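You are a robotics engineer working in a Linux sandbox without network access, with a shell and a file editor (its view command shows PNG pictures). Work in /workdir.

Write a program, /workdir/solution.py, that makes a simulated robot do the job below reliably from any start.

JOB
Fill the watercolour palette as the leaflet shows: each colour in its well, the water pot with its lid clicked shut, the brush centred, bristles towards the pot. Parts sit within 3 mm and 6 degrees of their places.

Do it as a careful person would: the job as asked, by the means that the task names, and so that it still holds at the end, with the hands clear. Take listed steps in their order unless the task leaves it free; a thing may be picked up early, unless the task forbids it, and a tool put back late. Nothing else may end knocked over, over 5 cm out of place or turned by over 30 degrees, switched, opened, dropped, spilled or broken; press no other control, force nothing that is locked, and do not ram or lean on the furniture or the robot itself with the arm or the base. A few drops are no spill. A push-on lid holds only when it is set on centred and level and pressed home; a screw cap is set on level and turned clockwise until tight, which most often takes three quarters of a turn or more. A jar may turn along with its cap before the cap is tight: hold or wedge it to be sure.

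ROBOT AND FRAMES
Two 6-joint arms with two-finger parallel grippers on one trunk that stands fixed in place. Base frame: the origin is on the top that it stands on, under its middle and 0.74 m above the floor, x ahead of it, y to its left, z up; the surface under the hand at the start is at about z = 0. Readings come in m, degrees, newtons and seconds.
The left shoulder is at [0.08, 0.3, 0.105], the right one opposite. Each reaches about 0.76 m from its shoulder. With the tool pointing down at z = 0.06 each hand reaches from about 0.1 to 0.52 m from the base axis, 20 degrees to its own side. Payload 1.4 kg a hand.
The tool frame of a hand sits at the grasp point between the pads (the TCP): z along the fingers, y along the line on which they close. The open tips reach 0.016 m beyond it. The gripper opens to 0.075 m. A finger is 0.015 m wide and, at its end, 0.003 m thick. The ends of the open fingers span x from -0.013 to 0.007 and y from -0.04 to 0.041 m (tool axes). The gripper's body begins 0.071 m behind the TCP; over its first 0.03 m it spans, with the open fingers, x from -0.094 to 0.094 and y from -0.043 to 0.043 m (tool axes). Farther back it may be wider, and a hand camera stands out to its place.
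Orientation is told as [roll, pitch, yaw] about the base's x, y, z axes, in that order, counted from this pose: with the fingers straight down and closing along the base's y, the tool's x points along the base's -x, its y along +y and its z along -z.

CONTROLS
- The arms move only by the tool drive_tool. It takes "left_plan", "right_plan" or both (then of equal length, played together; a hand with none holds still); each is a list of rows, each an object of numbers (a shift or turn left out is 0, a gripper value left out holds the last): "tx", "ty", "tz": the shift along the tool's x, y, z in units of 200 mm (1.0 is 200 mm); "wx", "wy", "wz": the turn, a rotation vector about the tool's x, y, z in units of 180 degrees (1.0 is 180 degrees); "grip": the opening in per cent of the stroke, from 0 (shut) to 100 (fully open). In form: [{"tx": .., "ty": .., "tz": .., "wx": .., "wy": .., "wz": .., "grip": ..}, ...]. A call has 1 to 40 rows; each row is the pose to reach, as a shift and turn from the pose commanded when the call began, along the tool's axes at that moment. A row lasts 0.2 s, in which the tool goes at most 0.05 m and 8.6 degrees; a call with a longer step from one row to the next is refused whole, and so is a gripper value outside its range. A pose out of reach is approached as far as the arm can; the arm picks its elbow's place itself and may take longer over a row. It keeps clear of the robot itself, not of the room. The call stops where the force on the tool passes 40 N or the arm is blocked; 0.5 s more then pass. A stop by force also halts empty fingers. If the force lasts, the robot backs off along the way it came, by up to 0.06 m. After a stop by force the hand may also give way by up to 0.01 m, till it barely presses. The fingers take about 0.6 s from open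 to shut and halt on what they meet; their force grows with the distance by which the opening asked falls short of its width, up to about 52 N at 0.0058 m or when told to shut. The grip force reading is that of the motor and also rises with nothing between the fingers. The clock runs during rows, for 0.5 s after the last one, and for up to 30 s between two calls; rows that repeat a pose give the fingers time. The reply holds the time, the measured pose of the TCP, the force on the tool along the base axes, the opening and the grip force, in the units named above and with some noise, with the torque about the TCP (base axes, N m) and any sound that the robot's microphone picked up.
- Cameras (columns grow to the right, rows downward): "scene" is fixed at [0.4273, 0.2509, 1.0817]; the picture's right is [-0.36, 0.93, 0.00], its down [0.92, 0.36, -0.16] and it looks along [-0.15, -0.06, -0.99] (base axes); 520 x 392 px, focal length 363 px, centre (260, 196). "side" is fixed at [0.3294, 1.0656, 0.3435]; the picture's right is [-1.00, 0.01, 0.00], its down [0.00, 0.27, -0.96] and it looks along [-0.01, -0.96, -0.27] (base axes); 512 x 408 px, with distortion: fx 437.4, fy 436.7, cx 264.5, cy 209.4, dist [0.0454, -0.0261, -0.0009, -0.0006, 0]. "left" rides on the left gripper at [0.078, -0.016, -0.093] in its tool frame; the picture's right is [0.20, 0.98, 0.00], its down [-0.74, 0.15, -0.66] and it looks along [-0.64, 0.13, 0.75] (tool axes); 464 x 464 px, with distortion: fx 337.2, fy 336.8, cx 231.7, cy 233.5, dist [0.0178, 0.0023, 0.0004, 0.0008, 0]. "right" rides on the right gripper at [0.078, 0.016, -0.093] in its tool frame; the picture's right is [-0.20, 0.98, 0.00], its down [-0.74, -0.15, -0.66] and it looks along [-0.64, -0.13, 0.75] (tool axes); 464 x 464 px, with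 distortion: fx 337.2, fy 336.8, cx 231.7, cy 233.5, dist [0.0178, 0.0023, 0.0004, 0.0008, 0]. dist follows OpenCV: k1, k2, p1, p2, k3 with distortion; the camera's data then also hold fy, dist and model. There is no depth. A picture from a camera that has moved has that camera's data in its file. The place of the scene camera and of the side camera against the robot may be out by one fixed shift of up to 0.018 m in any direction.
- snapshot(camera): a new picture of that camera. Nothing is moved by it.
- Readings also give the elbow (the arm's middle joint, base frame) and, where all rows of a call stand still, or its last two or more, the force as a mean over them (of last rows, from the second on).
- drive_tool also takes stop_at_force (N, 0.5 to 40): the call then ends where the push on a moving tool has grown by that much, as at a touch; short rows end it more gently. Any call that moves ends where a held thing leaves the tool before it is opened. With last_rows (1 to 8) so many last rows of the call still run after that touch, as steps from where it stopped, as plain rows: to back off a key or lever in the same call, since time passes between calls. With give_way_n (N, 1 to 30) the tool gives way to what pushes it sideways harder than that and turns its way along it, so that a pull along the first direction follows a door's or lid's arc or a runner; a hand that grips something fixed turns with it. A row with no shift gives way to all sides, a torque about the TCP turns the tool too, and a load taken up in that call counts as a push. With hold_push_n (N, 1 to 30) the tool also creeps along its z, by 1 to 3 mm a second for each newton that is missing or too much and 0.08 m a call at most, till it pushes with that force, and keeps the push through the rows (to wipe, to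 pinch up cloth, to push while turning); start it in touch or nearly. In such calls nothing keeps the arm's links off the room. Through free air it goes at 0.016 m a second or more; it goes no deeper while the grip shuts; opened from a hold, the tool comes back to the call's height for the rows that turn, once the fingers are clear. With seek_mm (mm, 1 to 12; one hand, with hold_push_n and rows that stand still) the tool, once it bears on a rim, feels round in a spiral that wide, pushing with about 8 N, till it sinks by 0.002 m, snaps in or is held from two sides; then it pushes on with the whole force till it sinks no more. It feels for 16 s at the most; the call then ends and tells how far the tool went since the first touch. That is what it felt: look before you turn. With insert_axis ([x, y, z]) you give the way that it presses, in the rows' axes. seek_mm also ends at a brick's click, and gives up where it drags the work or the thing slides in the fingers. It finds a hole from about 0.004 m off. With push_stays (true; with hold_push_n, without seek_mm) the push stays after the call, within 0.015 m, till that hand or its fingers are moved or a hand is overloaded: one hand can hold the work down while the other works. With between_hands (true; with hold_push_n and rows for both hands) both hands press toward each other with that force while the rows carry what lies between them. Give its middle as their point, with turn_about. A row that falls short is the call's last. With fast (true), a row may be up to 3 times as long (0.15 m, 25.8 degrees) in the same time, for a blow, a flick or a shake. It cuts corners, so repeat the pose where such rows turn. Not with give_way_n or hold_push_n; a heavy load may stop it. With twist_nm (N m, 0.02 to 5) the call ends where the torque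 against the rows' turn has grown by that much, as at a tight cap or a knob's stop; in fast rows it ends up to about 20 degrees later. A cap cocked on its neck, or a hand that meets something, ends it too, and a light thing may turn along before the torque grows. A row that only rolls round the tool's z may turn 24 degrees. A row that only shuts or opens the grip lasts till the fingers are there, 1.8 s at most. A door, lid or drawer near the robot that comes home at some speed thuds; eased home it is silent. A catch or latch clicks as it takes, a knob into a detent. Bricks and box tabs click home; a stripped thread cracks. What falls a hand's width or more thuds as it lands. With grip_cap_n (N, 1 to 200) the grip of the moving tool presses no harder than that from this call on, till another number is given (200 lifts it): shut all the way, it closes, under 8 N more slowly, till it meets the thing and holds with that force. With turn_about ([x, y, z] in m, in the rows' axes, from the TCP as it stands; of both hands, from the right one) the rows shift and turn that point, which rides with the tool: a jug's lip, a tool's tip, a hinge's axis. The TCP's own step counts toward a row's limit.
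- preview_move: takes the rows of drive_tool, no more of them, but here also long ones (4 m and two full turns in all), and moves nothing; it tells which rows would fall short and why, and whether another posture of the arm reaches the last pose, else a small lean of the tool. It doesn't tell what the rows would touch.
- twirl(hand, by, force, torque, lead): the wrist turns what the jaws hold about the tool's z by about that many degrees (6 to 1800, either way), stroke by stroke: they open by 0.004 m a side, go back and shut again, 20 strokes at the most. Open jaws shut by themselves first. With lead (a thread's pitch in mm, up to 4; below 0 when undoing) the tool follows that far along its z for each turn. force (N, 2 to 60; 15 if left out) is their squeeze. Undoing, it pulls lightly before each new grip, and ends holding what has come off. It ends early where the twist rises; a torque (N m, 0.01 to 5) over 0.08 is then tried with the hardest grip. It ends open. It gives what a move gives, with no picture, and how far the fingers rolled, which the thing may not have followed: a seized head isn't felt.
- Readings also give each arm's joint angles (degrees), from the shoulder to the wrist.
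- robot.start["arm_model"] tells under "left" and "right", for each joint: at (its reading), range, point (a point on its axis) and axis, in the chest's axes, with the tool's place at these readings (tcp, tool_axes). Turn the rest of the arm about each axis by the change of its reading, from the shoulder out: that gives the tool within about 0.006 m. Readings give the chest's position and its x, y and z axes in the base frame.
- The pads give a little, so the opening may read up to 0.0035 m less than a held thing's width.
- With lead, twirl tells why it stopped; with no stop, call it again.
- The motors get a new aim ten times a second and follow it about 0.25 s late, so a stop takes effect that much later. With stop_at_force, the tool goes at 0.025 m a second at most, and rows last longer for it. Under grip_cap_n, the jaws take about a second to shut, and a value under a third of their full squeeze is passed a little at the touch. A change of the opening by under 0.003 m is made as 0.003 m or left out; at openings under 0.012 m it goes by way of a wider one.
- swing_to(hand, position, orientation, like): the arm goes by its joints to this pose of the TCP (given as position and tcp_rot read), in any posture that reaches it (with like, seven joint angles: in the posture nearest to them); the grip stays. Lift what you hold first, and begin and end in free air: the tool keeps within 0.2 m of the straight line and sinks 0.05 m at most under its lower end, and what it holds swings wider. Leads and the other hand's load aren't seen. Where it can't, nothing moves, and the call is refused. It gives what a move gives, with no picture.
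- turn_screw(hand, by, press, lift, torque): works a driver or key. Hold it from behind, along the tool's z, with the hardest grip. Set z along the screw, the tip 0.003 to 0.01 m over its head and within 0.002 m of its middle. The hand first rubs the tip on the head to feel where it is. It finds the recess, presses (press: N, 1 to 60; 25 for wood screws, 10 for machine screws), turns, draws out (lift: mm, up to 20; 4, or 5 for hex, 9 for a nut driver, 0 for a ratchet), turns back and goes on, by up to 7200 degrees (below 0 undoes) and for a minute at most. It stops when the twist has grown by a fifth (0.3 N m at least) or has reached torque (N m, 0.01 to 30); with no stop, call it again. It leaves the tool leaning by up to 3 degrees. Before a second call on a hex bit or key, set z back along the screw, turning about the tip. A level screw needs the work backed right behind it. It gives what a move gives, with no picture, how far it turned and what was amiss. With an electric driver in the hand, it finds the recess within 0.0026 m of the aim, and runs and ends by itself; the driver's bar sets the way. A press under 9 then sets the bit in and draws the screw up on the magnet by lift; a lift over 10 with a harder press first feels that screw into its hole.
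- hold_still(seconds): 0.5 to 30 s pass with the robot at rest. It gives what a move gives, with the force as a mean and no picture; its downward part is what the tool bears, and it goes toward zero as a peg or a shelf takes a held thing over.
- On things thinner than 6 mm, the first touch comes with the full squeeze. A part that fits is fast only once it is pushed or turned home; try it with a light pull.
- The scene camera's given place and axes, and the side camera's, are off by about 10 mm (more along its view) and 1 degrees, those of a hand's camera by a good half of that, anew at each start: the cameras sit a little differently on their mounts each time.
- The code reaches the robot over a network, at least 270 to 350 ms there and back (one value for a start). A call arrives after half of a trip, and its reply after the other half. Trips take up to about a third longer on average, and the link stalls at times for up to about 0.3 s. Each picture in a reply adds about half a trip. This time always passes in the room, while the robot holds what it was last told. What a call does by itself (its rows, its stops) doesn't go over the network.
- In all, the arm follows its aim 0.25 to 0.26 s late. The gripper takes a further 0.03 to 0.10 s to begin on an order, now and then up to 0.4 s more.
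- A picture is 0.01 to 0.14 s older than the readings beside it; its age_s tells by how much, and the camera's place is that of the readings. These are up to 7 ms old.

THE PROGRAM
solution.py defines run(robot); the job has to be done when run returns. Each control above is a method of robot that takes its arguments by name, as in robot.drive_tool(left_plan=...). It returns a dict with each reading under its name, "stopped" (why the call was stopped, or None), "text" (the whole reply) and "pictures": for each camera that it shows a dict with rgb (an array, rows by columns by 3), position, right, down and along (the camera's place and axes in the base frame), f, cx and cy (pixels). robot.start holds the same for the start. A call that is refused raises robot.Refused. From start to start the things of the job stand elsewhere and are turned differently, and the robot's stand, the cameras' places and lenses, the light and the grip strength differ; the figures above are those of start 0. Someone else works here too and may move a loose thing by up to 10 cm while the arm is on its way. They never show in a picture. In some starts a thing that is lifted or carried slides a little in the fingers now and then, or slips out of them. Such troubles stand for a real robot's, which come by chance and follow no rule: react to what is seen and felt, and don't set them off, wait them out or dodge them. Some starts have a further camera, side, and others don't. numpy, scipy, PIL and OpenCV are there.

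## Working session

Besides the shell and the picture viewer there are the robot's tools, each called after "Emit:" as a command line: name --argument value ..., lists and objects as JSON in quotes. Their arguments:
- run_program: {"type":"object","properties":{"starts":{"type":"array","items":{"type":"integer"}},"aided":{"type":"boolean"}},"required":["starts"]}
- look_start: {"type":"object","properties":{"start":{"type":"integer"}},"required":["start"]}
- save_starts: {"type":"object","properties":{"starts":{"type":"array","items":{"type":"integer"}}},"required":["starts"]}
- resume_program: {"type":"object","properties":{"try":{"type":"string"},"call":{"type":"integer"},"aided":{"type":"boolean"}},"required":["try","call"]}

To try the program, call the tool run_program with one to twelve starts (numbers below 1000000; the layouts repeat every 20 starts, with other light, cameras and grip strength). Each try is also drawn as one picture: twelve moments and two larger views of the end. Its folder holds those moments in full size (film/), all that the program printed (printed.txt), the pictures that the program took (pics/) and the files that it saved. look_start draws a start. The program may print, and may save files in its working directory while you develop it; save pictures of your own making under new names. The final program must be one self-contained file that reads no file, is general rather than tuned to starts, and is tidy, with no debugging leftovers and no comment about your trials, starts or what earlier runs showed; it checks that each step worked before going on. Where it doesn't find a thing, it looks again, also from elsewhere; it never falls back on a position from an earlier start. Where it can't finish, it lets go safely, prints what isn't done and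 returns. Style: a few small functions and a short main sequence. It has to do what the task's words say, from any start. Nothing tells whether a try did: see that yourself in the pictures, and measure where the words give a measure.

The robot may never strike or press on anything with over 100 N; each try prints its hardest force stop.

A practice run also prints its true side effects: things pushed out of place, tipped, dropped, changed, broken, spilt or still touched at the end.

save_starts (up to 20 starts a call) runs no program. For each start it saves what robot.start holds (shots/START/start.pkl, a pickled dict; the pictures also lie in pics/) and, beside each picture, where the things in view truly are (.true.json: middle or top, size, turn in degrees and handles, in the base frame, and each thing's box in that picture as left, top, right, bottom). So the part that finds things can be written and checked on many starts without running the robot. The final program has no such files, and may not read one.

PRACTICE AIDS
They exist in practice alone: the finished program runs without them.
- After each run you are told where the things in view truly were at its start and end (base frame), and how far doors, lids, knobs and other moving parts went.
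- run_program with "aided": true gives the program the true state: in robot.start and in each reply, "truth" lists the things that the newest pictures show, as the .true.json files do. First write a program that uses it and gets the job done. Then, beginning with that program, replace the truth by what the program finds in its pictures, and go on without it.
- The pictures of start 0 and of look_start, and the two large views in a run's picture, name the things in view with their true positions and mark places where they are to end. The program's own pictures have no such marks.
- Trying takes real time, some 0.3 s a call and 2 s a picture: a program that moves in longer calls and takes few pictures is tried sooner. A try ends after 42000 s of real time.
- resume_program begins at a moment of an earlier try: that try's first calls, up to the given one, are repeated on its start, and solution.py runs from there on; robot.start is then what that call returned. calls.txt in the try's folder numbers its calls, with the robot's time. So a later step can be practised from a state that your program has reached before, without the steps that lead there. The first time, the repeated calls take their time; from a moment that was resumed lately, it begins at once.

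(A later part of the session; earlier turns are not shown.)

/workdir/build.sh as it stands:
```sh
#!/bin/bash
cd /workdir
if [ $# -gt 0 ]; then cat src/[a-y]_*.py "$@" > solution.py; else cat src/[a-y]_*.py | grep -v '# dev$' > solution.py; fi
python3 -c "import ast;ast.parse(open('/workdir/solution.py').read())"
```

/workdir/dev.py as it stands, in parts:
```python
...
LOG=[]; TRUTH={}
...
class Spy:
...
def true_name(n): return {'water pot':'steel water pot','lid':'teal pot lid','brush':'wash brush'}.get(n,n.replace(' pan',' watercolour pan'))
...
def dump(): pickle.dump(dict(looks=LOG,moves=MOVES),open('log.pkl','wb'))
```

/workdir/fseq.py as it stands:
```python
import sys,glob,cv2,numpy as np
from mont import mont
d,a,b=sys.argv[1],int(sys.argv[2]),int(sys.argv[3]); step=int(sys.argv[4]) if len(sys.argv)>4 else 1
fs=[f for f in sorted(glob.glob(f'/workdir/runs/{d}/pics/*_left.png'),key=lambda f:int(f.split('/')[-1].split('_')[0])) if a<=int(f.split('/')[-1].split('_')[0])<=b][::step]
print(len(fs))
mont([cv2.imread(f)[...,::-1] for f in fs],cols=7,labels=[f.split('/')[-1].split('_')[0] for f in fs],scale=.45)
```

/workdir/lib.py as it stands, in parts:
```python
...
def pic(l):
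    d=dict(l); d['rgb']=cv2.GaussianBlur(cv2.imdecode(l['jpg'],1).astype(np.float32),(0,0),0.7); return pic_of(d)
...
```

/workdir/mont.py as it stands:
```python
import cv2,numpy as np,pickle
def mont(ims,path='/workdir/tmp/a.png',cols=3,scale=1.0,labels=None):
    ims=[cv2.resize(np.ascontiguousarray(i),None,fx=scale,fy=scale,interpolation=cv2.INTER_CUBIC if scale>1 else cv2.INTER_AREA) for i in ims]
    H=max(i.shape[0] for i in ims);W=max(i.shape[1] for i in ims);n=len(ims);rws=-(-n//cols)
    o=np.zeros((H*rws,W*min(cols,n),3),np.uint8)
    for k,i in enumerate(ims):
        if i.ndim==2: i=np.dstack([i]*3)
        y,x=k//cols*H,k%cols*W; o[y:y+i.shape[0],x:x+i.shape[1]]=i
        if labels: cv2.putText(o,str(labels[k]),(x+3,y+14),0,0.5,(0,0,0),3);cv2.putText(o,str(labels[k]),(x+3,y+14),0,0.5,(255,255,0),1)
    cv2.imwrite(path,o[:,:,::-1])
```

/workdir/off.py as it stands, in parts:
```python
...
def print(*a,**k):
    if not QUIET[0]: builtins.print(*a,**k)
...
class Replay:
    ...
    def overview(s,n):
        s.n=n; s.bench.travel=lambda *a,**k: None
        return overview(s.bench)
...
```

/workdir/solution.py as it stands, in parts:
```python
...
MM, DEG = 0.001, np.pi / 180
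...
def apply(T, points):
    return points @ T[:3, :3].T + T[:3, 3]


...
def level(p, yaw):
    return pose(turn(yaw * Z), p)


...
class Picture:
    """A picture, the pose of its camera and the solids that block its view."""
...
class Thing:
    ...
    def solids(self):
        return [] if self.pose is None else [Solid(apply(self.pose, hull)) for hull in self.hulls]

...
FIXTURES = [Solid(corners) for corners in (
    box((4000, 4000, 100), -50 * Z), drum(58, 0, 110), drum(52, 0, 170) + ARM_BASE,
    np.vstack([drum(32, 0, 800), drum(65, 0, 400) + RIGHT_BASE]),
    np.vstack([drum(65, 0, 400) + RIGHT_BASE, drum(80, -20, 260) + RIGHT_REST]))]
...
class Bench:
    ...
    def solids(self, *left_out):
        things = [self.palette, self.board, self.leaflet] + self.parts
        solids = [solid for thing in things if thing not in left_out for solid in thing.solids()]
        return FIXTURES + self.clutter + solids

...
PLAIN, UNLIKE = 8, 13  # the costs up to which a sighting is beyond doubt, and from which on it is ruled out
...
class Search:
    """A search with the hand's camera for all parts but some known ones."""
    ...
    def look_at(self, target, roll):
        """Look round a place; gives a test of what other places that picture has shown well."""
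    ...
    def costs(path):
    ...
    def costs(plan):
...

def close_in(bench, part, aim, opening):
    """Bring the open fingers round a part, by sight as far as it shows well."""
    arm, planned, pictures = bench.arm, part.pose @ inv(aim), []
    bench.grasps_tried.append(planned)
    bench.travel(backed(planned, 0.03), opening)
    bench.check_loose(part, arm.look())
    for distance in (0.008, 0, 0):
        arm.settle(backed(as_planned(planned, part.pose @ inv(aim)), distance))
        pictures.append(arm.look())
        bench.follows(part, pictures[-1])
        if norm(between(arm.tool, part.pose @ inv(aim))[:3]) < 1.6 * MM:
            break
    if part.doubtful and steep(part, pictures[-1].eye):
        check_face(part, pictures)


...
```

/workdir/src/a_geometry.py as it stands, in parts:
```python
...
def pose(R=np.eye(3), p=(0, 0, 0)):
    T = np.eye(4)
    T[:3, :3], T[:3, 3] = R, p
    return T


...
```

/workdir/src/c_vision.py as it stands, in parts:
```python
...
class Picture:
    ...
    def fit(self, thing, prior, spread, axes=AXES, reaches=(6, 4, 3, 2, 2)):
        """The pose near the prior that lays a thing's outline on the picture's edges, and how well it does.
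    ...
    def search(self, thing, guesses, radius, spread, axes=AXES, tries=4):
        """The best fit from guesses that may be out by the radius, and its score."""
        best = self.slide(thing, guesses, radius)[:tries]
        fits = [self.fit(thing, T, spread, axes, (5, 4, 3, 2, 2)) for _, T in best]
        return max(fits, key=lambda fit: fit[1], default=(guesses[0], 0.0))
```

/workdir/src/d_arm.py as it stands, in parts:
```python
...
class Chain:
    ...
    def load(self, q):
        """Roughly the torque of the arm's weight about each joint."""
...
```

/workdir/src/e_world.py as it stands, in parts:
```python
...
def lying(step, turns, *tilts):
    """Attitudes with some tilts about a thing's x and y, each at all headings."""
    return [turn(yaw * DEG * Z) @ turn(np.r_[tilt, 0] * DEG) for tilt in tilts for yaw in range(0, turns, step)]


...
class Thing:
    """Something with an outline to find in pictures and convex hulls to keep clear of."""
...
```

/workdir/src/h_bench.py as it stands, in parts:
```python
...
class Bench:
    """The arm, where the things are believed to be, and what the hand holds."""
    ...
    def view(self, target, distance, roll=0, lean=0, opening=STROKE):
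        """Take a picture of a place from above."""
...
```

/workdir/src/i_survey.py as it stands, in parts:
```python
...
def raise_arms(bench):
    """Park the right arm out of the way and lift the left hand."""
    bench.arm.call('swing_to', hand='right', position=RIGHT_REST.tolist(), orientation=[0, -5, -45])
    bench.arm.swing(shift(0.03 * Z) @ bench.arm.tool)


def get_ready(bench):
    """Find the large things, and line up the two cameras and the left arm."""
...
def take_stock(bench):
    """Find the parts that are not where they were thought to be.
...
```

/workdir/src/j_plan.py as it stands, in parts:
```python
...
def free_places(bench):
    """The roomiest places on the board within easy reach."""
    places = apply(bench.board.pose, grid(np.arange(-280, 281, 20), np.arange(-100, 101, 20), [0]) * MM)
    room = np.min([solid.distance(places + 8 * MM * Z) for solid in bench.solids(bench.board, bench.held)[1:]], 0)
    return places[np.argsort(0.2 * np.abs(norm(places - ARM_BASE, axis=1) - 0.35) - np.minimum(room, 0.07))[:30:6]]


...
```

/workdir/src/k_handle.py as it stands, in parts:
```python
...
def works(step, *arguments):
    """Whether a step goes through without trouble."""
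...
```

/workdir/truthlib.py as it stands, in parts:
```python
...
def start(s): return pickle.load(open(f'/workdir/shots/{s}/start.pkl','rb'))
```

View /workdir/tmp/a.png

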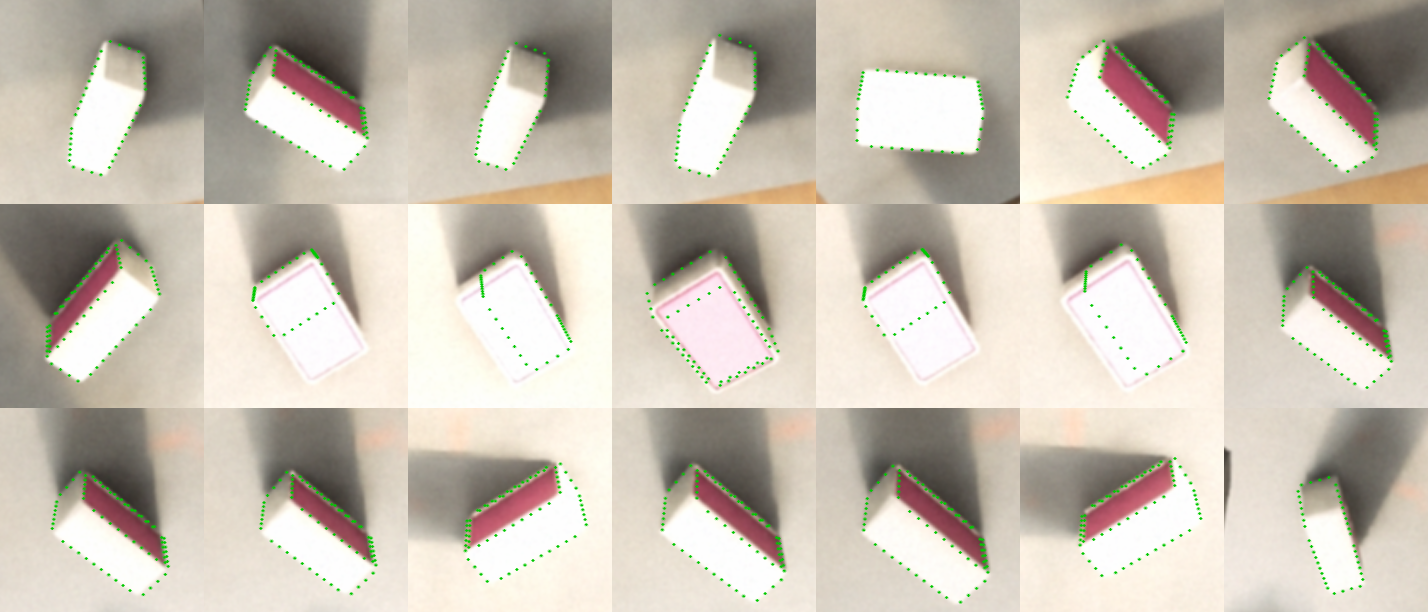

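```bash
cd /workdir; cat > t74.py <<'E'
import glob,cv2,numpy as np,os,pickle
seen={}
for d in sorted(glob.glob('runs/0[12]*_start*')):
    n=int(d.split('start')[1])
    fs=sorted(glob.glob(d+'/pics/*_left.png'),key=lambda f:int(f.split('/')[-1].split('_')[0]))
    if len(fs)<60: continue
    v=[(cv2.imread(f)[30:220].min(2)>245).mean() for f in fs[8:120:3]]
    seen[n]=(round(np.mean(v),3),round(np.max(v),2),d[5:8])
print(len(seen)); print(sorted(seen.items(),key=lambda x:-x[1][0])[:22])
E
python3 t74.py; ls shots | wc -l; ls shots | sort -n | tr '\n' ' '; df -h /workdir | tail -1; cat v.py | head -20
```

```text
82
[(61, (np.float64(0.078), np.float64(0.33), '026')), (5, (np.float64(0.074), np.float64(0.46), '016')), (97, (np.float64(0.04), np.float64(0.15), '026')), (62, (np.float64(0.036), np.float64(0.3), '020')), (106, (np.float64(0.033), np.float64(0.3), '029')), (32, (np.float64(0.027), np.float64(0.09), '019')), (86, (np.float64(0.025), np.float64(0.06), '026')), (92, (np.float64(0.024), np.float64(0.18), '028')), (110, (np.float64(0.022), np.float64(0.15), '029')), (28, (np.float64(0.02), np.float64(0.29), '019')), (89, (np.float64(0.02), np.float64(0.26), '022')), (91, (np.float64(0.02), np.float64(0.08), '022')), (65, (np.float64(0.019), np.float64(0.14), '020')), (99, (np.float64(0.019), np.float64(0.15), '022')), (113, (np.float64(0.017), np.float64(0.05), '029')), (77, (np.float64(0.015), np.float64(0.1), '020')), (107, (np.float64(0.015), np.float64(0.13), '029')), (3, (np.float64(0.014), np.float64(0.08), '018')), (75, (np.float64(0.013), np.float64(0.12), '028')), (109, (np.float64(0.013), np.float64(0.1), '029')), (60, (np.float64(0.011), np.float64(0.1), '020')), (78, (np.float64(0.011), np.float64(0.06), '021'))]
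61
0 1 2 3 4 5 6 7 8 9 10 11 12 13 14 15 16 17 18 19 20 21 22 23 24 25 26 27 28 29 30 31 32 33 34 35 36 37 38 39 40 41 42 43 44 45 46 47 48 49 50 51 52 53 54 55 56 57 58 59 110 /dev/vda        252G   17G   65G  21% /
import sys,glob,pickle,cv2,numpy as np
from mont import mont
def load(run): return pickle.load(open(glob.glob(f'/workdir/runs/{run}/log.pkl')[0],'rb'))
def show(run,idx,cols=4,scale=0.8,crop=None):
    L=load(run); L=L['looks'] if isinstance(L,dict) else L; ims=[];lab=[]
    for i in idx:
        l=L[i]; im=cv2.imdecode(l['jpg'],1); k=max(scale,1); im=cv2.resize(im,None,fx=k,fy=k,interpolation=cv2.INTER_CUBIC)
        for f,col in zip(l['fits'],[(0,255,0),(0,0,255),(255,0,255),(0,255,255)]*30):
            for u in (f['px']+0.5)*k-0.5: cv2.circle(im,tuple((u*16).round().astype(int)),13,col,-1,cv2.LINE_AA,4)
        if crop: im=im[int(crop[1]*k):int(crop[3]*k),int(crop[0]*k):int(crop[2]*k)]
        ims.append(im); lab.append(f"{i} {l['tag']} "+' '.join(f"{f['name'][:4]} {f['score']:.2f}" for f in l['fits'][:3]))
    mont(ims,cols=cols,labels=lab,scale=min(scale,1))
if __name__=='__main__':
    a=sys.argv; idx=eval('np.r_['+a[2]+']'); show(a[1],idx,int(a[3]) if len(a)>3 else 4,float(a[4]) if len(a)>4 else 0.8,eval(a[5]) if len(a)>5 else None)
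```

```bash
cd /workdir; python3 fseq.py 029_start110 100 242
```

```text
51
```

View /workdir/tmp/a.png

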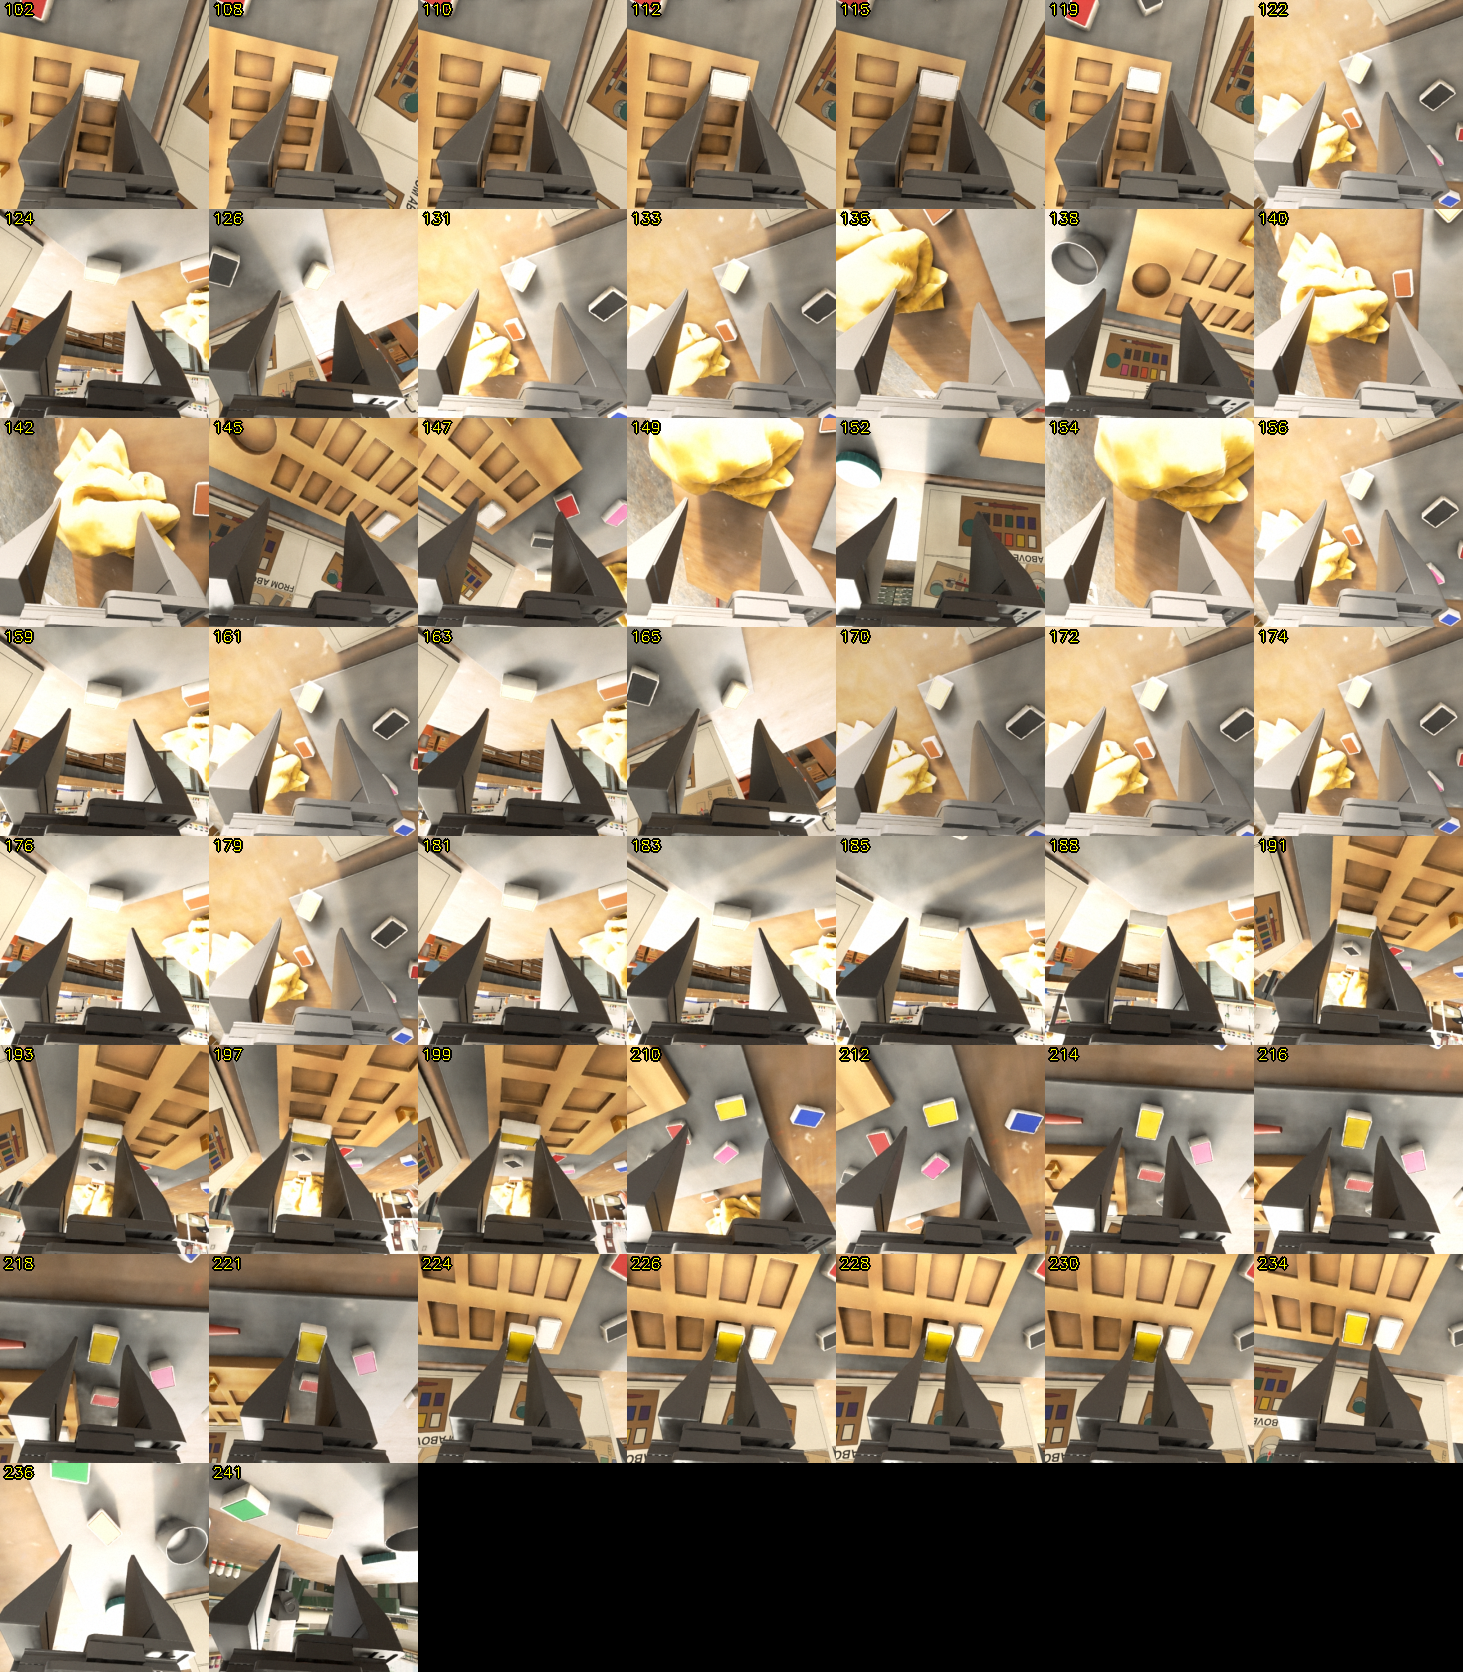

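```bash
cd /workdir; cat > x13.py <<'E'
# practice only: tip pans over on purpose and photograph them with true labels
import builtins, traceback
LINES=[]; CASES=[]
def print(*a):
    s=' '.join(str(x) for x in a); LINES.append(s)
def check_face(pan,pictures): pass
def record(bench,part,expected,kind):
    scene=overview(bench)
    case=dict(name=part.name,kind=kind,last_seen=expected,views=[],palette=bench.palette.pose,board=bench.board.pose,leaflet=bench.leaflet.pose,
              scene=dict(jpg=cv2.imencode('.png',scene.raw)[1],pose=scene.pose,focal=scene.focal,centre=scene.centre,distortion=scene.distortion),
              others={p.name:p.pose for p in bench.parts if p is not part})
    pictures=[]
    for roll in (0,70,-70):
        try: pictures.append(bench.view(expected[:3,3],0.17,roll)); case['views'].append(len(LOG)-1)
        except Trouble: pass
    case['truth']=dict(TRUTH); CASES.append(case)
    return pictures
def from_truth(bench,part,pictures):
    t,p=TRUTH[true_name(part.name)],TRUTH['beech palette']
    off=bench.palette.pose[:3,3]-np.array(p['centre']); off[2]=0
    c=np.array(t['centre'])+off; tub=Thing('tub'); tub.outline=tub_outline
    tilt=(0,0) if not 50<t['tilt']<130 else (0,90) if c[2]<0.0245 else (90,0)
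    fits=[q.search(tub,[pose(R,c) for R in lying(10,180,tilt)],0.008,(5,5,1,1,1,10),tries=4) for q in pictures]
    return max(fits,key=lambda f:sum(q.fit(tub,f[0],(3,3,1,1,1,2))[1] for q in pictures))[0]
def run(robot):
    try:
        bench=Bench(Spy(robot)); raise_arms(bench); get_ready(bench); take_stock(bench)
        seed=int(robot.start['left_position'][1]*1e5); rng=np.random.default_rng(seed)
        for index in [4,2]+list(rng.choice([0,1,3,5,6,7,8,9],2,replace=False)):
            part=bench.parts[index]
            if part.pose is None: continue
            bench.grasps_tried=[]; bench.places_tried=list(free_places(bench)[rng.random(5)<0.5])*3
            record(bench,part,part.pose,'start')
            F=part.flips[1]; part.pose=part.pose@F; m=part.mismatch
            part.outline=tub_outline; part.mismatch=lambda picture,T,m=m: min(m(picture,T),m(picture,T@F))
            for k in range(4):
                if not works(take,bench,part,(0,70,-70,0)[k]):
                    if part.pose is not None: continue
                works(empty_hand,bench); told=part.last_seen
                pictures=record(bench,part,told@F,'set down')
                T=from_truth(bench,part,pictures); tilt=TRUTH[true_name(part.name)]['tilt']
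                part.pose=max((T,T@F),key=lambda T:T[:3,2]@told[:3,2] if 50<tilt<130 else T[2,2]*(tilt-90)); part.doubtful=False
                print('tipped',part.name,tilt,bench.arm.reply['t'])
                if tilt>130: break
            del part.outline, part.mismatch
            part.pose=part.pose@F
    except Exception: print(traceback.format_exc())
    finally:
        dump(); pickle.dump(CASES,open('cases.pkl','wb')); open('log.txt','w').write('\n'.join(LINES)+'\n')
        builtins.print('\n'.join([l for l in LINES if l.startswith(('Trace','  File'))])[:600], len(CASES))
E
./build.sh dev.py x13.py; python3 -c "
import json;print([t for t in json.load(open('shots/110/pics/000_scene.true.json')) if 'pink' in str(t)])" | cut -c1-600
```

```text
[]
```

Emit:
run_program --starts '[110,61,5,62,106,28,89,97]' --aided true

```text
start 110: the program ran to its end; ended at 1168 s after 623 calls; force stops 0; side effects: none; picture: runs/031_start110/film.png
truly, at the start (base frame, m): beech palette middle [0.375, 0.163, 0.028], turned -135.0 degrees; white watercolour pan middle [0.136, -0.065, 0.012], turned -135.0 degrees; yellow watercolour pan middle [0.648, 0.298, 0.016], turned 178.0 degrees; orange watercolour pan middle [0.184, -0.006, 0.016], turned -105.0 degrees; red watercolour pan middle [0.466, 0.303, 0.016], turned 122.0 degrees; pink watercolour pan middle [0.476, 0.38, 0.016], turned 70.0 degrees; purple watercolour pan middle [0.198, 0.1, 0.016], turned -162.0 degrees; blue watercolour pan middle [0.376, 0.462, 0.007], turned 11.0 degrees; green watercolour pan middle [0.124, 0.027, 0.016], turned 114.0 degrees; brown watercolour pan middle [0.624, 0.398, 0.007], turned 50.0 degrees; black watercolour pan middle [0.539, 0.28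, 0.016], turned -8.0 degrees; steel water pot middle [0.286, -0.018, 0.027], turned -135.0 degrees; wash brush middle [0.288, 0.247, 0.022], turned -135.0 degrees; teal pot lid middle [0.278, -0.105, 0.013], turned 72.0 degrees; watercolour palette leaflet middle [0.56, 0.021, 0.133], turned -135.0 degrees
truly, at the end (base frame, m): beech palette middle [0.375, 0.163, 0.028], turned -135.0 degrees; white watercolour pan middle [0.136, -0.065, 0.012], turned -135.0 degrees; yellow watercolour pan middle [0.648, 0.298, 0.016], turned 178.0 degrees; orange watercolour pan middle [0.446, 0.373, 0.016], turned -90.0 degrees; red watercolour pan middle [0.466, 0.303, 0.016], turned 123.0 degrees; pink watercolour pan middle [0.528, 0.364, 0.016], turned 80.0 degrees; purple watercolour pan middle [0.198, 0.1, 0.016], turned -162.0 degrees; blue watercolour pan middle [0.376, 0.462, 0.007], turned 11.0 degrees; green watercolour pan middle [0.124, 0.027, 0.016], turned 114.0 degrees; brown watercolour pan middle [0.219, -0.049, 0.016], turned -82.0 degrees; black watercolour pan middle [0.487, 0.442, 0.016], turned 25.0 degrees; steel water pot middle [0.286, -0.018, 0.027], turned -135.0 degrees; wash brush middle [0.288, 0.247, 0.022], turned -135.0 degrees; teal pot lid middle [0.279, -0.105, 0.013], turned 72.0 degrees; yellow t-shirt middle [0.697, 0.506, 0.032], its own corners (two of the hem, then the upper outer ends) [[0.648, 0.435, 0.002], [0.689, 0.503, 0.001], [0.801, 0.47, 0.001], [0.605, 0.518, 0.001]], the middle of its top edge [0.781, 0.55, 0.002], 21% lying open; watercolour board middle [0.361, 0.177, 0.009], turned -135.0 degrees
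 14

start 61: the program ran to its end; ended at 1137 s after 842 calls; force stops 0; side effects: none; picture: runs/031_start61/film.png
truly, at the start (base frame, m): beech palette middle [0.393, 0.166, 0.028], turned -135.0 degrees; white watercolour pan middle [0.227, 0.028, 0.016], turned 139.0 degrees; yellow watercolour pan middle [0.604, 0.285, 0.016], turned 119.0 degrees; orange watercolour pan middle [0.185, -0.042, 0.016], turned -156.0 degrees; red watercolour pan middle [0.624, 0.357, 0.016], turned -60.0 degrees; pink watercolour pan middle [0.523, 0.454, 0.016], turned 114.0 degrees; purple watercolour pan middle [0.089, 0.169, 0.007], turned 45.0 degrees; blue watercolour pan middle [0.392, 0.393, 0.014], turned -3.0 degrees; green watercolour pan middle [0.119, 0.007, 0.016], turned -69.0 degrees; brown watercolour pan middle [0.587, 0.391, 0.016], turned 147.0 degrees; black watercolour pan middle [0.473, 0.1, 0.016], turned 94.0 degrees; steel water pot middle [0.304, -0.039, 0.027], turned -120.0 degrees; wash brush middle [0.307, 0.251, 0.022], turned -135.0 degrees; teal pot lid middle [0.263, -0.1, 0.015], turned -137.0 degrees; watercolour board middle [0.379, 0.18, 0.009], turned -135.0 degrees; watercolour palette leaflet middle [0.56, -0.009, 0.133], turned -134.0 degrees
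truly, at the end (base frame, m): beech palette middle [0.393, 0.166, 0.028], turned -135.0 degrees; white watercolour pan middle [0.256, -0.016, 0.016], turned 138.0 degrees; yellow watercolour pan middle [0.604, 0.285, 0.016], turned 119.0 degrees; orange watercolour pan middle [0.195, -0.028, 0.016], turned 60.0 degrees; red watercolour pan middle [0.624, 0.357, 0.016], turned -60.0 degrees; pink watercolour pan middle [0.468, 0.346, 0.016], turned -141.0 degrees; blue watercolour pan middle [0.392, 0.393, 0.014], turned -3.0 degrees; green watercolour pan middle [0.217, 0.086, 0.016], turned -129.0 degrees; brown watercolour pan middle [0.492, 0.426, 0.016], turned -131.0 degrees; black watercolour pan middle [0.473, 0.1, 0.016], turned 94.0 degrees; steel water pot middle [0.304, -0.039, 0.027], turned -120.0 degrees; wash brush middle [0.307, 0.251, 0.022], turned -135.0 degrees; teal pot lid middle [0.263, -0.1, 0.015], turned -137.0 degrees; watercolour board middle [0.379, 0.18, 0.009], turned -135.0 degrees; watercolour palette leaflet middle [0.56, -0.009, 0.133], turned -134.0 degrees; type forme leaflet middle [0.333, -0.296, -0.197], turned -135.0 degrees
 13

start 5: the program ran to its end; ended at 939 s after 528 calls; force stops 0; side effects: none; picture: runs/031_start5/film.png
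truly, at the start (base frame, m): beech palette middle [0.375, 0.163, 0.028], turned -135.0 degrees; white watercolour pan middle [0.223, 0.046, 0.016], turned -135.0 degrees; yellow watercolour pan middle [0.678, 0.283, 0.011], turned -33.0 degrees; orange watercolour pan middle [0.178, -0.028, 0.016], turned -122.0 degrees; red watercolour pan middle [0.618, 0.318, 0.016], turned 57.0 degrees; pink watercolour pan middle [0.518, 0.488, 0.013], turned 107.0 degrees; purple watercolour pan middle [0.179, 0.08, 0.016], turned 148.0 degrees; blue watercolour pan middle [0.298, 0.428, 0.007], turned -89.0 degrees; green watercolour pan middle [0.146, 0.143, 0.016], turned -76.0 degrees; brown watercolour pan middle [0.482, 0.281, 0.016], turned 154.0 degrees; black watercolour pan middle [0.487, 0.12, 0.016], turned 157.0 degrees; steel water pot middle [0.314, -0.045, 0.027], turned 44.0 degrees; wash brush middle [0.288, 0.247, 0.022], turned -135.0 degrees; teal pot lid middle [0.244, -0.097, 0.015], turned 156.0 degrees; watercolour board middle [0.361, 0.177, 0.009], turned -135.0 degrees; watercolour palette leaflet middle [0.518, -0.04, 0.133], turned -134.0 degrees
truly, at the end (base frame, m): beech palette middle [0.375, 0.163, 0.028], turned -135.0 degrees; white watercolour pan middle [0.223, 0.046, 0.016], turned -135.0 degrees; yellow watercolour pan middle [0.457, 0.416, 0.016], turned -97.0 degrees; orange watercolour pan middle [0.447, 0.347, 0.016], turned 65.0 degrees; red watercolour pan middle [0.596, 0.327, 0.016], turned 35.0 degrees; pink watercolour pan middle [0.528, 0.402, 0.016], turned -128.0 degrees; purple watercolour pan middle [0.179, 0.08, 0.016], turned 148.0 degrees; blue watercolour pan middle [0.298, 0.428, 0.007], turned -89.0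 degrees; green watercolour pan middle [0.146, 0.143, 0.016], turned -76.0 degrees; brown watercolour pan middle [0.482, 0.281, 0.016], turned 154.0 degrees; black watercolour pan middle [0.487, 0.119, 0.016], turned 157.0 degrees; steel water pot middle [0.314, -0.045, 0.027], turned 43.0 degrees; wash brush middle [0.288, 0.247, 0.022], turned -135.0 degrees; teal pot lid middle [0.244, -0.097, 0.015], turned 156.0 degrees; watercolour board middle [0.361, 0.177, 0.009], turned -135.0 degrees; yellow t-shirt middle [0.697, 0.506, 0.032], its own corners (two of the hem, then the upper outer ends) [[0.648, 0.435, 0.002], [0.689, 0.503, 0.001], [0.801, 0.47, 0.001], [0.605, 0.518, 0.001]], the middle of its top edge [0.781, 0.55, 0.002], 21% lying open
 13

start 62: the program ran to its end; ended at 1184 s after 586 calls; force stops 0; side effects: none; picture: runs/031_start62/film.png
truly, at the start (base frame, m): beech palette middle [0.388, 0.172, 0.028], turned -135.0 degrees; white watercolour pan middle [0.256, 0.062, 0.016], turned 83.0 degrees; yellow watercolour pan middle [0.632, 0.379, 0.016], turned -17.0 degrees; orange watercolour pan middle [0.266, -0.058, 0.016], turned -174.0 degrees; red watercolour pan middle [0.511, 0.303, 0.016], turned -6.0 degrees; pink watercolour pan middle [0.312, 0.412, 0.007], turned 26.0 degrees; purple watercolour pan middle [0.114, -0.006, 0.016], turned 29.0 degrees; blue watercolour pan middle [0.536, 0.451, 0.016], turned 44.0 degrees; green watercolour pan middle [0.13, 0.063, 0.016], turned -136.0 degrees; brown watercolour pan middle [0.559, 0.387, 0.016], turned 136.0 degrees; black watercolour pan middle [0.611, 0.24, 0.016], turned -138.0 degrees; steel water pot middle [0.301, -0.009, 0.027], turned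 -135.0 degrees; wash brush middle [0.301, 0.256, 0.022], turned -135.0 degrees; teal pot lid middle [0.236, -0.125, 0.013], turned 114.0 degrees; watercolour palette leaflet middle [0.539, -0.022, 0.133], turned -136.0 degrees
truly, at the end (base frame, m): beech palette middle [0.388, 0.172, 0.028], turned -135.0 degrees; white watercolour pan middle [0.259, 0.058, 0.016], turned 83.0 degrees; yellow watercolour pan middle [0.632, 0.379, 0.016], turned -17.0 degrees; orange watercolour pan middle [0.393, 0.336, 0.016], turned 29.0 degrees; red watercolour pan middle [0.511, 0.303, 0.016], turned -6.0 degrees; pink watercolour pan middle [0.238, 0.016, 0.016], turned -121.0 degrees; purple watercolour pan middle [0.444, 0.338, 0.016], turned -144.0 degrees; blue watercolour pan middle [0.5, 0.447, 0.016], turned 79.0 degrees; green watercolour pan middle [0.13, 0.063, 0.016], turned -136.0 degrees; brown watercolour pan middle [0.559, 0.387, 0.016], turned 136.0 degrees; black watercolour pan middle [0.601, 0.337, 0.016], turned -138.0 degrees; steel water pot middle [0.304, -0.006, 0.027], turned -135.0 degrees; wash brush middle [0.301, 0.256, 0.022], turned -135.0 degrees; teal pot lid middle [0.236, -0.125, 0.013], turned 113.0 degrees; watercolour board middle [0.374, 0.186, 0.009], turned -135.0 degrees; yellow t-shirt middle [0.697, 0.506, 0.032], its own corners (two of the hem, then the upper outer ends) [[0.648, 0.435, 0.002], [0.689, 0.503, 0.001], [0.801, 0.47, 0.001], [0.605, 0.518, 0.001]], the middle of its top edge [0.781, 0.55, 0.002], 21% lying open
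 14

start 106: the program ran to its end; ended at 1010 s after 444 calls; force stops 0; side effects: none; picture: runs/031_start106/film.png
truly, at the start (base frame, m): beech palette middle [0.375, 0.163, 0.028], turned -135.0 degrees; white watercolour pan middle [0.243, -0.153, 0.012], turned -101.0 degrees; yellow watercolour pan middle [0.696, 0.295, 0.007], turned -41.0 degrees; orange watercolour pan middle [0.166, -0.011, 0.016], turned -135.0 degrees; red watercolour pan middle [0.579, 0.326, 0.016], turned -36.0 degrees; pink watercolour pan middle [0.282, 0.452, 0.007], turned 105.0 degrees; purple watercolour pan middle [0.151, 0.142, 0.016], turned 161.0 degrees; blue watercolour pan middle [0.538, 0.467, 0.012], turned -128.0 degrees; green watercolour pan middle [0.122, 0.086, 0.016], turned 6.0 degrees; brown watercolour pan middle [0.635, 0.37, 0.013], turned -99.0 degrees; black watercolour pan middle [0.59, 0.258, 0.016], turned -66.0 degrees; steel water pot middle [0.254, -0.011, 0.027], turned 151.0 degrees; wash brush middle [0.288, 0.247, 0.022], turned -135.0 degrees; teal pot lid middle [0.181, -0.118, 0.012], turned -108.0 degrees; watercolour palette leaflet middle [0.552, 0.009, 0.133], turned -136.0 degrees
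truly, at the end (base frame, m): beech palette middle [0.377, 0.16, 0.028], turned -134.0 degrees; white watercolour pan middle [0.244, -0.153, 0.012], turned -101.0 degrees; yellow watercolour pan middle [0.696, 0.295, 0.007], turned -41.0 degrees; orange watercolour pan middle [0.377, 0.331, 0.016], turned 39.0 degrees; red watercolour pan middle [0.579, 0.326, 0.016], turned -36.0 degrees; pink watercolour pan middle [0.472, 0.369, 0.016], turned -139.0 degrees; purple watercolour pan middle [0.126, 0.025, 0.016], turned 39.0 degrees; blue watercolour pan middle [0.539, 0.467, 0.012], turned -128.0 degrees; green watercolour pan middle [0.122, 0.085, 0.016], turned 6.0 degrees; brown watercolour pan middle [0.226, 0.055, 0.016], turned 49.0 degrees; black watercolour pan middle [0.591, 0.258, 0.016], turned -66.0 degrees; steel water pot middle [0.254, -0.011, 0.027], turned 151.0 degrees; wash brush middle [0.288, 0.247, 0.022], turned -135.0 degrees; teal pot lid middle [0.181, -0.119, 0.012], turned -108.0 degrees; watercolour board middle [0.361, 0.177, 0.009], turned -135.0 degrees; watercolour palette leaflet middle [0.552, 0.009, 0.133], turned -136.0 degrees
 14

start 28: the program ran to its end; ended at 1117 s after 607 calls; force stops 0; side effects: none; picture: runs/031_start28/film.png
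truly, at the start (base frame, m): beech palette middle [0.375, 0.163, 0.028], turned -135.0 degrees; white watercolour pan middle [0.233, 0.021, 0.016], turned 13.0 degrees; yellow watercolour pan middle [0.57, 0.308, 0.016], turned 106.0 degrees; orange watercolour pan middle [0.185, -0.03, 0.016], turned -133.0 degrees; red watercolour pan middle [0.625, 0.39, 0.012], turned 114.0 degrees; pink watercolour pan middle [0.297, 0.435, 0.007], turned 80.0 degrees; purple watercolour pan middle [0.104, 0.167, 0.007], turned 116.0 degrees; blue watercolour pan middle [0.508, 0.496, 0.013], turned 99.0 degrees; green watercolour pan middle [0.133, 0.119, 0.016], turned 145.0 degrees; brown watercolour pan middle [0.692, 0.326, 0.007], turned 29.0 degrees; black watercolour pan middle [0.524, 0.272, 0.016], turned 37.0 degrees; steel water pot middle [0.286, -0.018, 0.027], turned -135.0 degrees; wash brush middle [0.288, 0.247, 0.022], turned -135.0 degrees; teal pot lid middle [0.217, -0.09, 0.015], turned -36.0 degrees; watercolour palette leaflet middle [0.522, -0.047, 0.133], turned -130.0 degrees
truly, at the end (base frame, m): beech palette middle [0.375, 0.163, 0.028], turned -135.0 degrees; white watercolour pan middle [0.233, 0.021, 0.016], turned 13.0 degrees; yellow watercolour pan middle [0.57, 0.308, 0.016], turned 106.0 degrees; orange watercolour pan middle [0.182, -0.005, 0.016], turned -140.0 degrees; red watercolour pan middle [0.431, 0.396, 0.016], turned -150.0 degrees; pink watercolour pan middle [0.138, 0.036, 0.021], turned -38.0 degrees; purple watercolour pan middle [0.104, 0.167, 0.007], turned 116.0 degrees; blue watercolour pan middle [0.511, 0.495, 0.013], turned 95.0 degrees; green watercolour pan middle [0.133, 0.119, 0.016], turned 145.0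 degrees; brown watercolour pan middle [0.523, 0.387, 0.016], turned -60.0 degrees; black watercolour pan middle [0.524, 0.272, 0.016], turned 37.0 degrees; steel water pot middle [0.286, -0.018, 0.027], turned -135.0 degrees; wash brush middle [0.288, 0.247, 0.022], turned -135.0 degrees; teal pot lid middle [0.217, -0.09, 0.015], turned -36.0 degrees; yellow t-shirt middle [0.697, 0.506, 0.032], its own corners (two of the hem, then the upper outer ends) [[0.648, 0.435, 0.002], [0.689, 0.503, 0.001], [0.801, 0.47, 0.001], [0.605, 0.518, 0.001]], the middle of its top edge [0.781, 0.55, 0.002], 21% lying open; watercolour board middle [0.361, 0.177, 0.009], turned -135.0 degrees
 12

start 89: the program ran to its end; ended at 1600 s after 1104 calls; force stops 0; side effects: none; picture: runs/031_start89/film.png
truly, at the start (base frame, m): beech palette middle [0.375, 0.163, 0.028], turned -135.0 degrees; white watercolour pan middle [0.23, 0.064, 0.016], turned -105.0 degrees; yellow watercolour pan middle [0.595, 0.304, 0.016], turned -176.0 degrees; orange watercolour pan middle [0.173, -0.052, 0.016], turned -138.0 degrees; red watercolour pan middle [0.541, 0.342, 0.016], turned 120.0 degrees; pink watercolour pan middle [0.46, 0.433, 0.016], turned 106.0 degrees; purple watercolour pan middle [0.129, 0.004, 0.016], turned 3.0 degrees; blue watercolour pan middle [0.533, 0.463, 0.015], turned 76.0 degrees; green watercolour pan middle [0.11, 0.137, 0.012], turned -87.0 degrees; brown watercolour pan middle [0.617, 0.361, 0.016], turned -136.0 degrees; black watercolour pan middle [0.556, 0.228, 0.016], turned -38.0 degrees; steel water pot middle [0.267, -0.001, 0.027], turned -37.0 degrees; wash brush middle [0.288, 0.247, 0.022], turned -135.0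 degrees; teal pot lid middle [0.24, -0.124, 0.015], turned 97.0 degrees; watercolour board middle [0.361, 0.177, 0.009], turned -135.0 degrees; watercolour palette leaflet middle [0.555, 0.01, 0.133], turned -134.0 degrees
truly, at the end (base frame, m): beech palette middle [0.375, 0.163, 0.028], turned -135.0 degrees; white watercolour pan middle [0.42, 0.357, 0.016], turned 60.0 degrees; yellow watercolour pan middle [0.595, 0.304, 0.016], turned -176.0 degrees; orange watercolour pan middle [0.161, 0.078, 0.016], turned -89.0 degrees; red watercolour pan middle [0.541, 0.342, 0.016], turned 122.0 degrees; pink watercolour pan middle [0.431, 0.394, 0.021], turned 129.0 degrees; purple watercolour pan middle [0.129, 0.004, 0.016], turned 3.0 degrees; blue watercolour pan middle [0.539, 0.472, 0.011], turned 53.0 degrees; green watercolour pan middle [0.205, -0.033, 0.016], turned 59.0 degrees; brown watercolour pan middle [0.617, 0.361, 0.016], turned -136.0 degrees; black watercolour pan middle [0.556, 0.228, 0.016], turned -38.0 degrees; steel water pot middle [0.264, -0.002, 0.027], turned -33.0 degrees; wash brush middle [0.288, 0.247, 0.022], turned -135.0 degrees; teal pot lid middle [0.24, -0.124, 0.015], turned 97.0 degrees; watercolour board middle [0.361, 0.177, 0.009], turned -135.0 degrees; watercolour palette leaflet middle [0.555, 0.01, 0.133], turned -134.0 degrees
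 18

start 97: the program ran to its end; ended at 1114 s after 615 calls; force stops 0; side effects: none; picture: runs/031_start97/film.png
truly, at the start (base frame, m): beech palette middle [0.32, 0.194, 0.028], turned 38.0 degrees; white watercolour pan middle [0.19, -0.124, 0.011], turned -72.0 degrees; yellow watercolour pan middle [0.514, 0.366, 0.016], turned -177.0 degrees; orange watercolour pan middle [0.182, 0.066, 0.016], turned -148.0 degrees; red watercolour pan middle [0.619, 0.301, 0.013], turned -131.0 degrees; pink watercolour pan middle [0.373, 0.446, 0.016], turned 29.0 degrees; purple watercolour pan middle [0.075, 0.171, 0.012], turned -146.0 degrees; blue watercolour pan middle [0.233, 0.494, 0.007], turned -121.0 degrees; green watercolour pan middle [0.125, 0.183, 0.016], turned 49.0 degrees; brown watercolour pan middle [0.552, 0.412, 0.016], turned -107.0 degrees; black watercolour pan middle [0.354, 0.053, 0.016], turned 85.0 degrees; steel water pot middle [0.253, -0.003, 0.027], turned -153.0 degrees; wash brush middle [0.253, 0.282, 0.022], turned -135.0 degrees; teal pot lid middle [0.152, -0.07, 0.015], turned 46.0 degrees; watercolour board middle [0.325, 0.212, 0.009], turned -135.0 degrees; watercolour palette leaflet middle [0.516, 0.018, 0.133], turned -134.0 degrees
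truly, at the end (base frame, m): beech palette middle [0.32, 0.194, 0.028], turned 38.0 degrees; white watercolour pan middle [0.19, -0.124, 0.011], turned -72.0 degrees; yellow watercolour pan middle [0.496, 0.351, 0.016], turned -140.0 degrees; orange watercolour pan middle [0.171, 0.033, 0.016], turned 50.0 degrees; red watercolour pan middle [0.619, 0.3, 0.013], turned -132.0 degrees; pink watercolour pan middle [0.4, 0.425, 0.016], turned 42.0 degrees; purple watercolour pan middle [0.072, 0.073, 0.016], turned -165.0 degrees; blue watercolour pan middle [0.233, 0.494, 0.007], turned -121.0 degrees; green watercolour pan middle [0.125, 0.183, 0.016], turned 49.0 degrees; brown watercolour pan middle [0.552, 0.412, 0.016], turned -107.0 degrees; black watercolour pan middle [0.354, 0.053, 0.016], turned 85.0 degrees; steel water pot middle [0.253, -0.003, 0.027], turned -153.0 degrees; wash brush middle [0.253, 0.282, 0.022], turned -135.0 degrees; teal pot lid middle [0.152, -0.07, 0.015], turned 46.0 degrees; watercolour board middle [0.325, 0.212, 0.009], turned -135.0 degrees; watercolour palette leaflet middle [0.516, 0.018, 0.133], turned -134.0 degrees
 14
```

```bash
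cd /workdir; ./build.sh; cmp solution.py old/final_029.py && echo same; cat > cases.py <<'E'
from lib import *
import os
def scene_of(d):
    p=Picture.__new__(Picture); p.rgb=cv2.GaussianBlur(cv2.imdecode(d['jpg'],1).astype(np.float32),(0,0),0.7); p.focal=d['focal']; p.centre=d['centre']; p.distortion=np.array(d['distortion']); p.pose=d['pose']; p.hand=[]; p.blockers=[]; return p
def true_name(n): return n.replace(' pan',' watercolour pan')
def all_cases():
    if os.path.exists('tmp/cases.pkl'): return pickle.load(open('tmp/cases.pkl','rb'))
    out=[]
    for d in sorted(glob.glob('runs/031_start*')):
        L=pickle.load(open(d+'/log.pkl','rb'))['looks']
        for c in pickle.load(open(d+'/cases.pkl','rb')):
            c['start']=int(d.split('start')[1]); c['pics']=[{k:v for k,v in L[i].items() if k not in('fits','truth')} for i in c['views']]
            c['close']=[]
            for l in L[c['views'][-1]+1:]:
                if l['tag']=='take' or l['tag']=='close_in' or (l['tag']=='view' and not c['close']): c['close'].append({k:v for k,v in l.items() if k!='truth'})
                if l['tag']=='take' or (l['tag']=='view' and len(c['close'])>1): break
            out.append(c)
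    pickle.dump(out,open('tmp/cases.pkl','wb')); return out
START=pickle.load(open('shots/110/start.pkl','rb'))
class R: start=START
def bench_of(c):
    b=Bench(R); b.palette.pose,b.board.pose,b.leaflet.pose=c['palette'],c['board'],c['leaflet']
    for p in b.parts: p.pose=c['others'].get(p.name)
    part=[p for p in b.parts if p.name==c['name']][0]
    part.handled=c['kind']!='start'; part.pose=c['last_seen']
    sc=scene_of(c['scene']); sc.blockers=b.leaflet.solids()+FIXTURES[1:]
    return b,part,sc
def truth_of(c):
    t,p=c['truth'][true_name(c['name'])],c['truth']['beech palette']
    P=level(np.r_[p['centre'][:2],0.029],p['yaw']*DEG); M=c['palette']@inv(P)
    return apply(M,np.array(t['centre'])),t['tilt'],t
def verdict(c,T):
    if T is None: return 'none'
    p,tilt,t=truth_of(c); mine=np.degrees(np.arccos(T[2,2]))
    if norm((T[:3,3]-p)[:2])>0.014: return 'place'
    if abs(mine-tilt)>20: return 'flip' if abs(180-mine-tilt)<20 else 'rest'
    if 50<tilt<130:
        if (abs(T[2,0])>0.7)!=(p[2]<0.0245): return 'rest'
        if T[:3,2]@c['last_seen'][:3,2]<0: return 'flip'
    return 'ok'
E
cat > t75.py <<'E'
from cases import *
import collections
C=all_cases(); print(len(C), collections.Counter((c['kind'],int(round(truth_of(c)[1]/45)*45)) for c in C))
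res=[]
for i,c in enumerate(C):
    b,part,sc=bench_of(c); pics=[pic(l) for l in c['pics']]; row=[]
    s=Search(b,sc,[p for p in b.parts if p is not part and p.pose is not None]); s.wanted=[part]
    for p in pics:
        b.view=lambda *a,p=p,**k:p; s.look_at(c['last_seen'][:3,3],0); row.append((verdict(c,part.pose),round(float(s.costs[part]),1)))
    res.append(row); tilt=truth_of(c)[1]
    if any(v!='ok' for v,_ in row): print(i,c['start'],c['name'],c['kind'],round(tilt),row)
for k in range(3): print(k,collections.Counter(r[k][0] for r in res if len(r)>k),'plain',sum(r[k][1]<PLAIN for r in res if len(r)>k))
E
time python3 t75.py
```

```text
same
Still running in the background as job /tmp/bash_jobs.1000/fe889fe02b64 (pid 15137).
```

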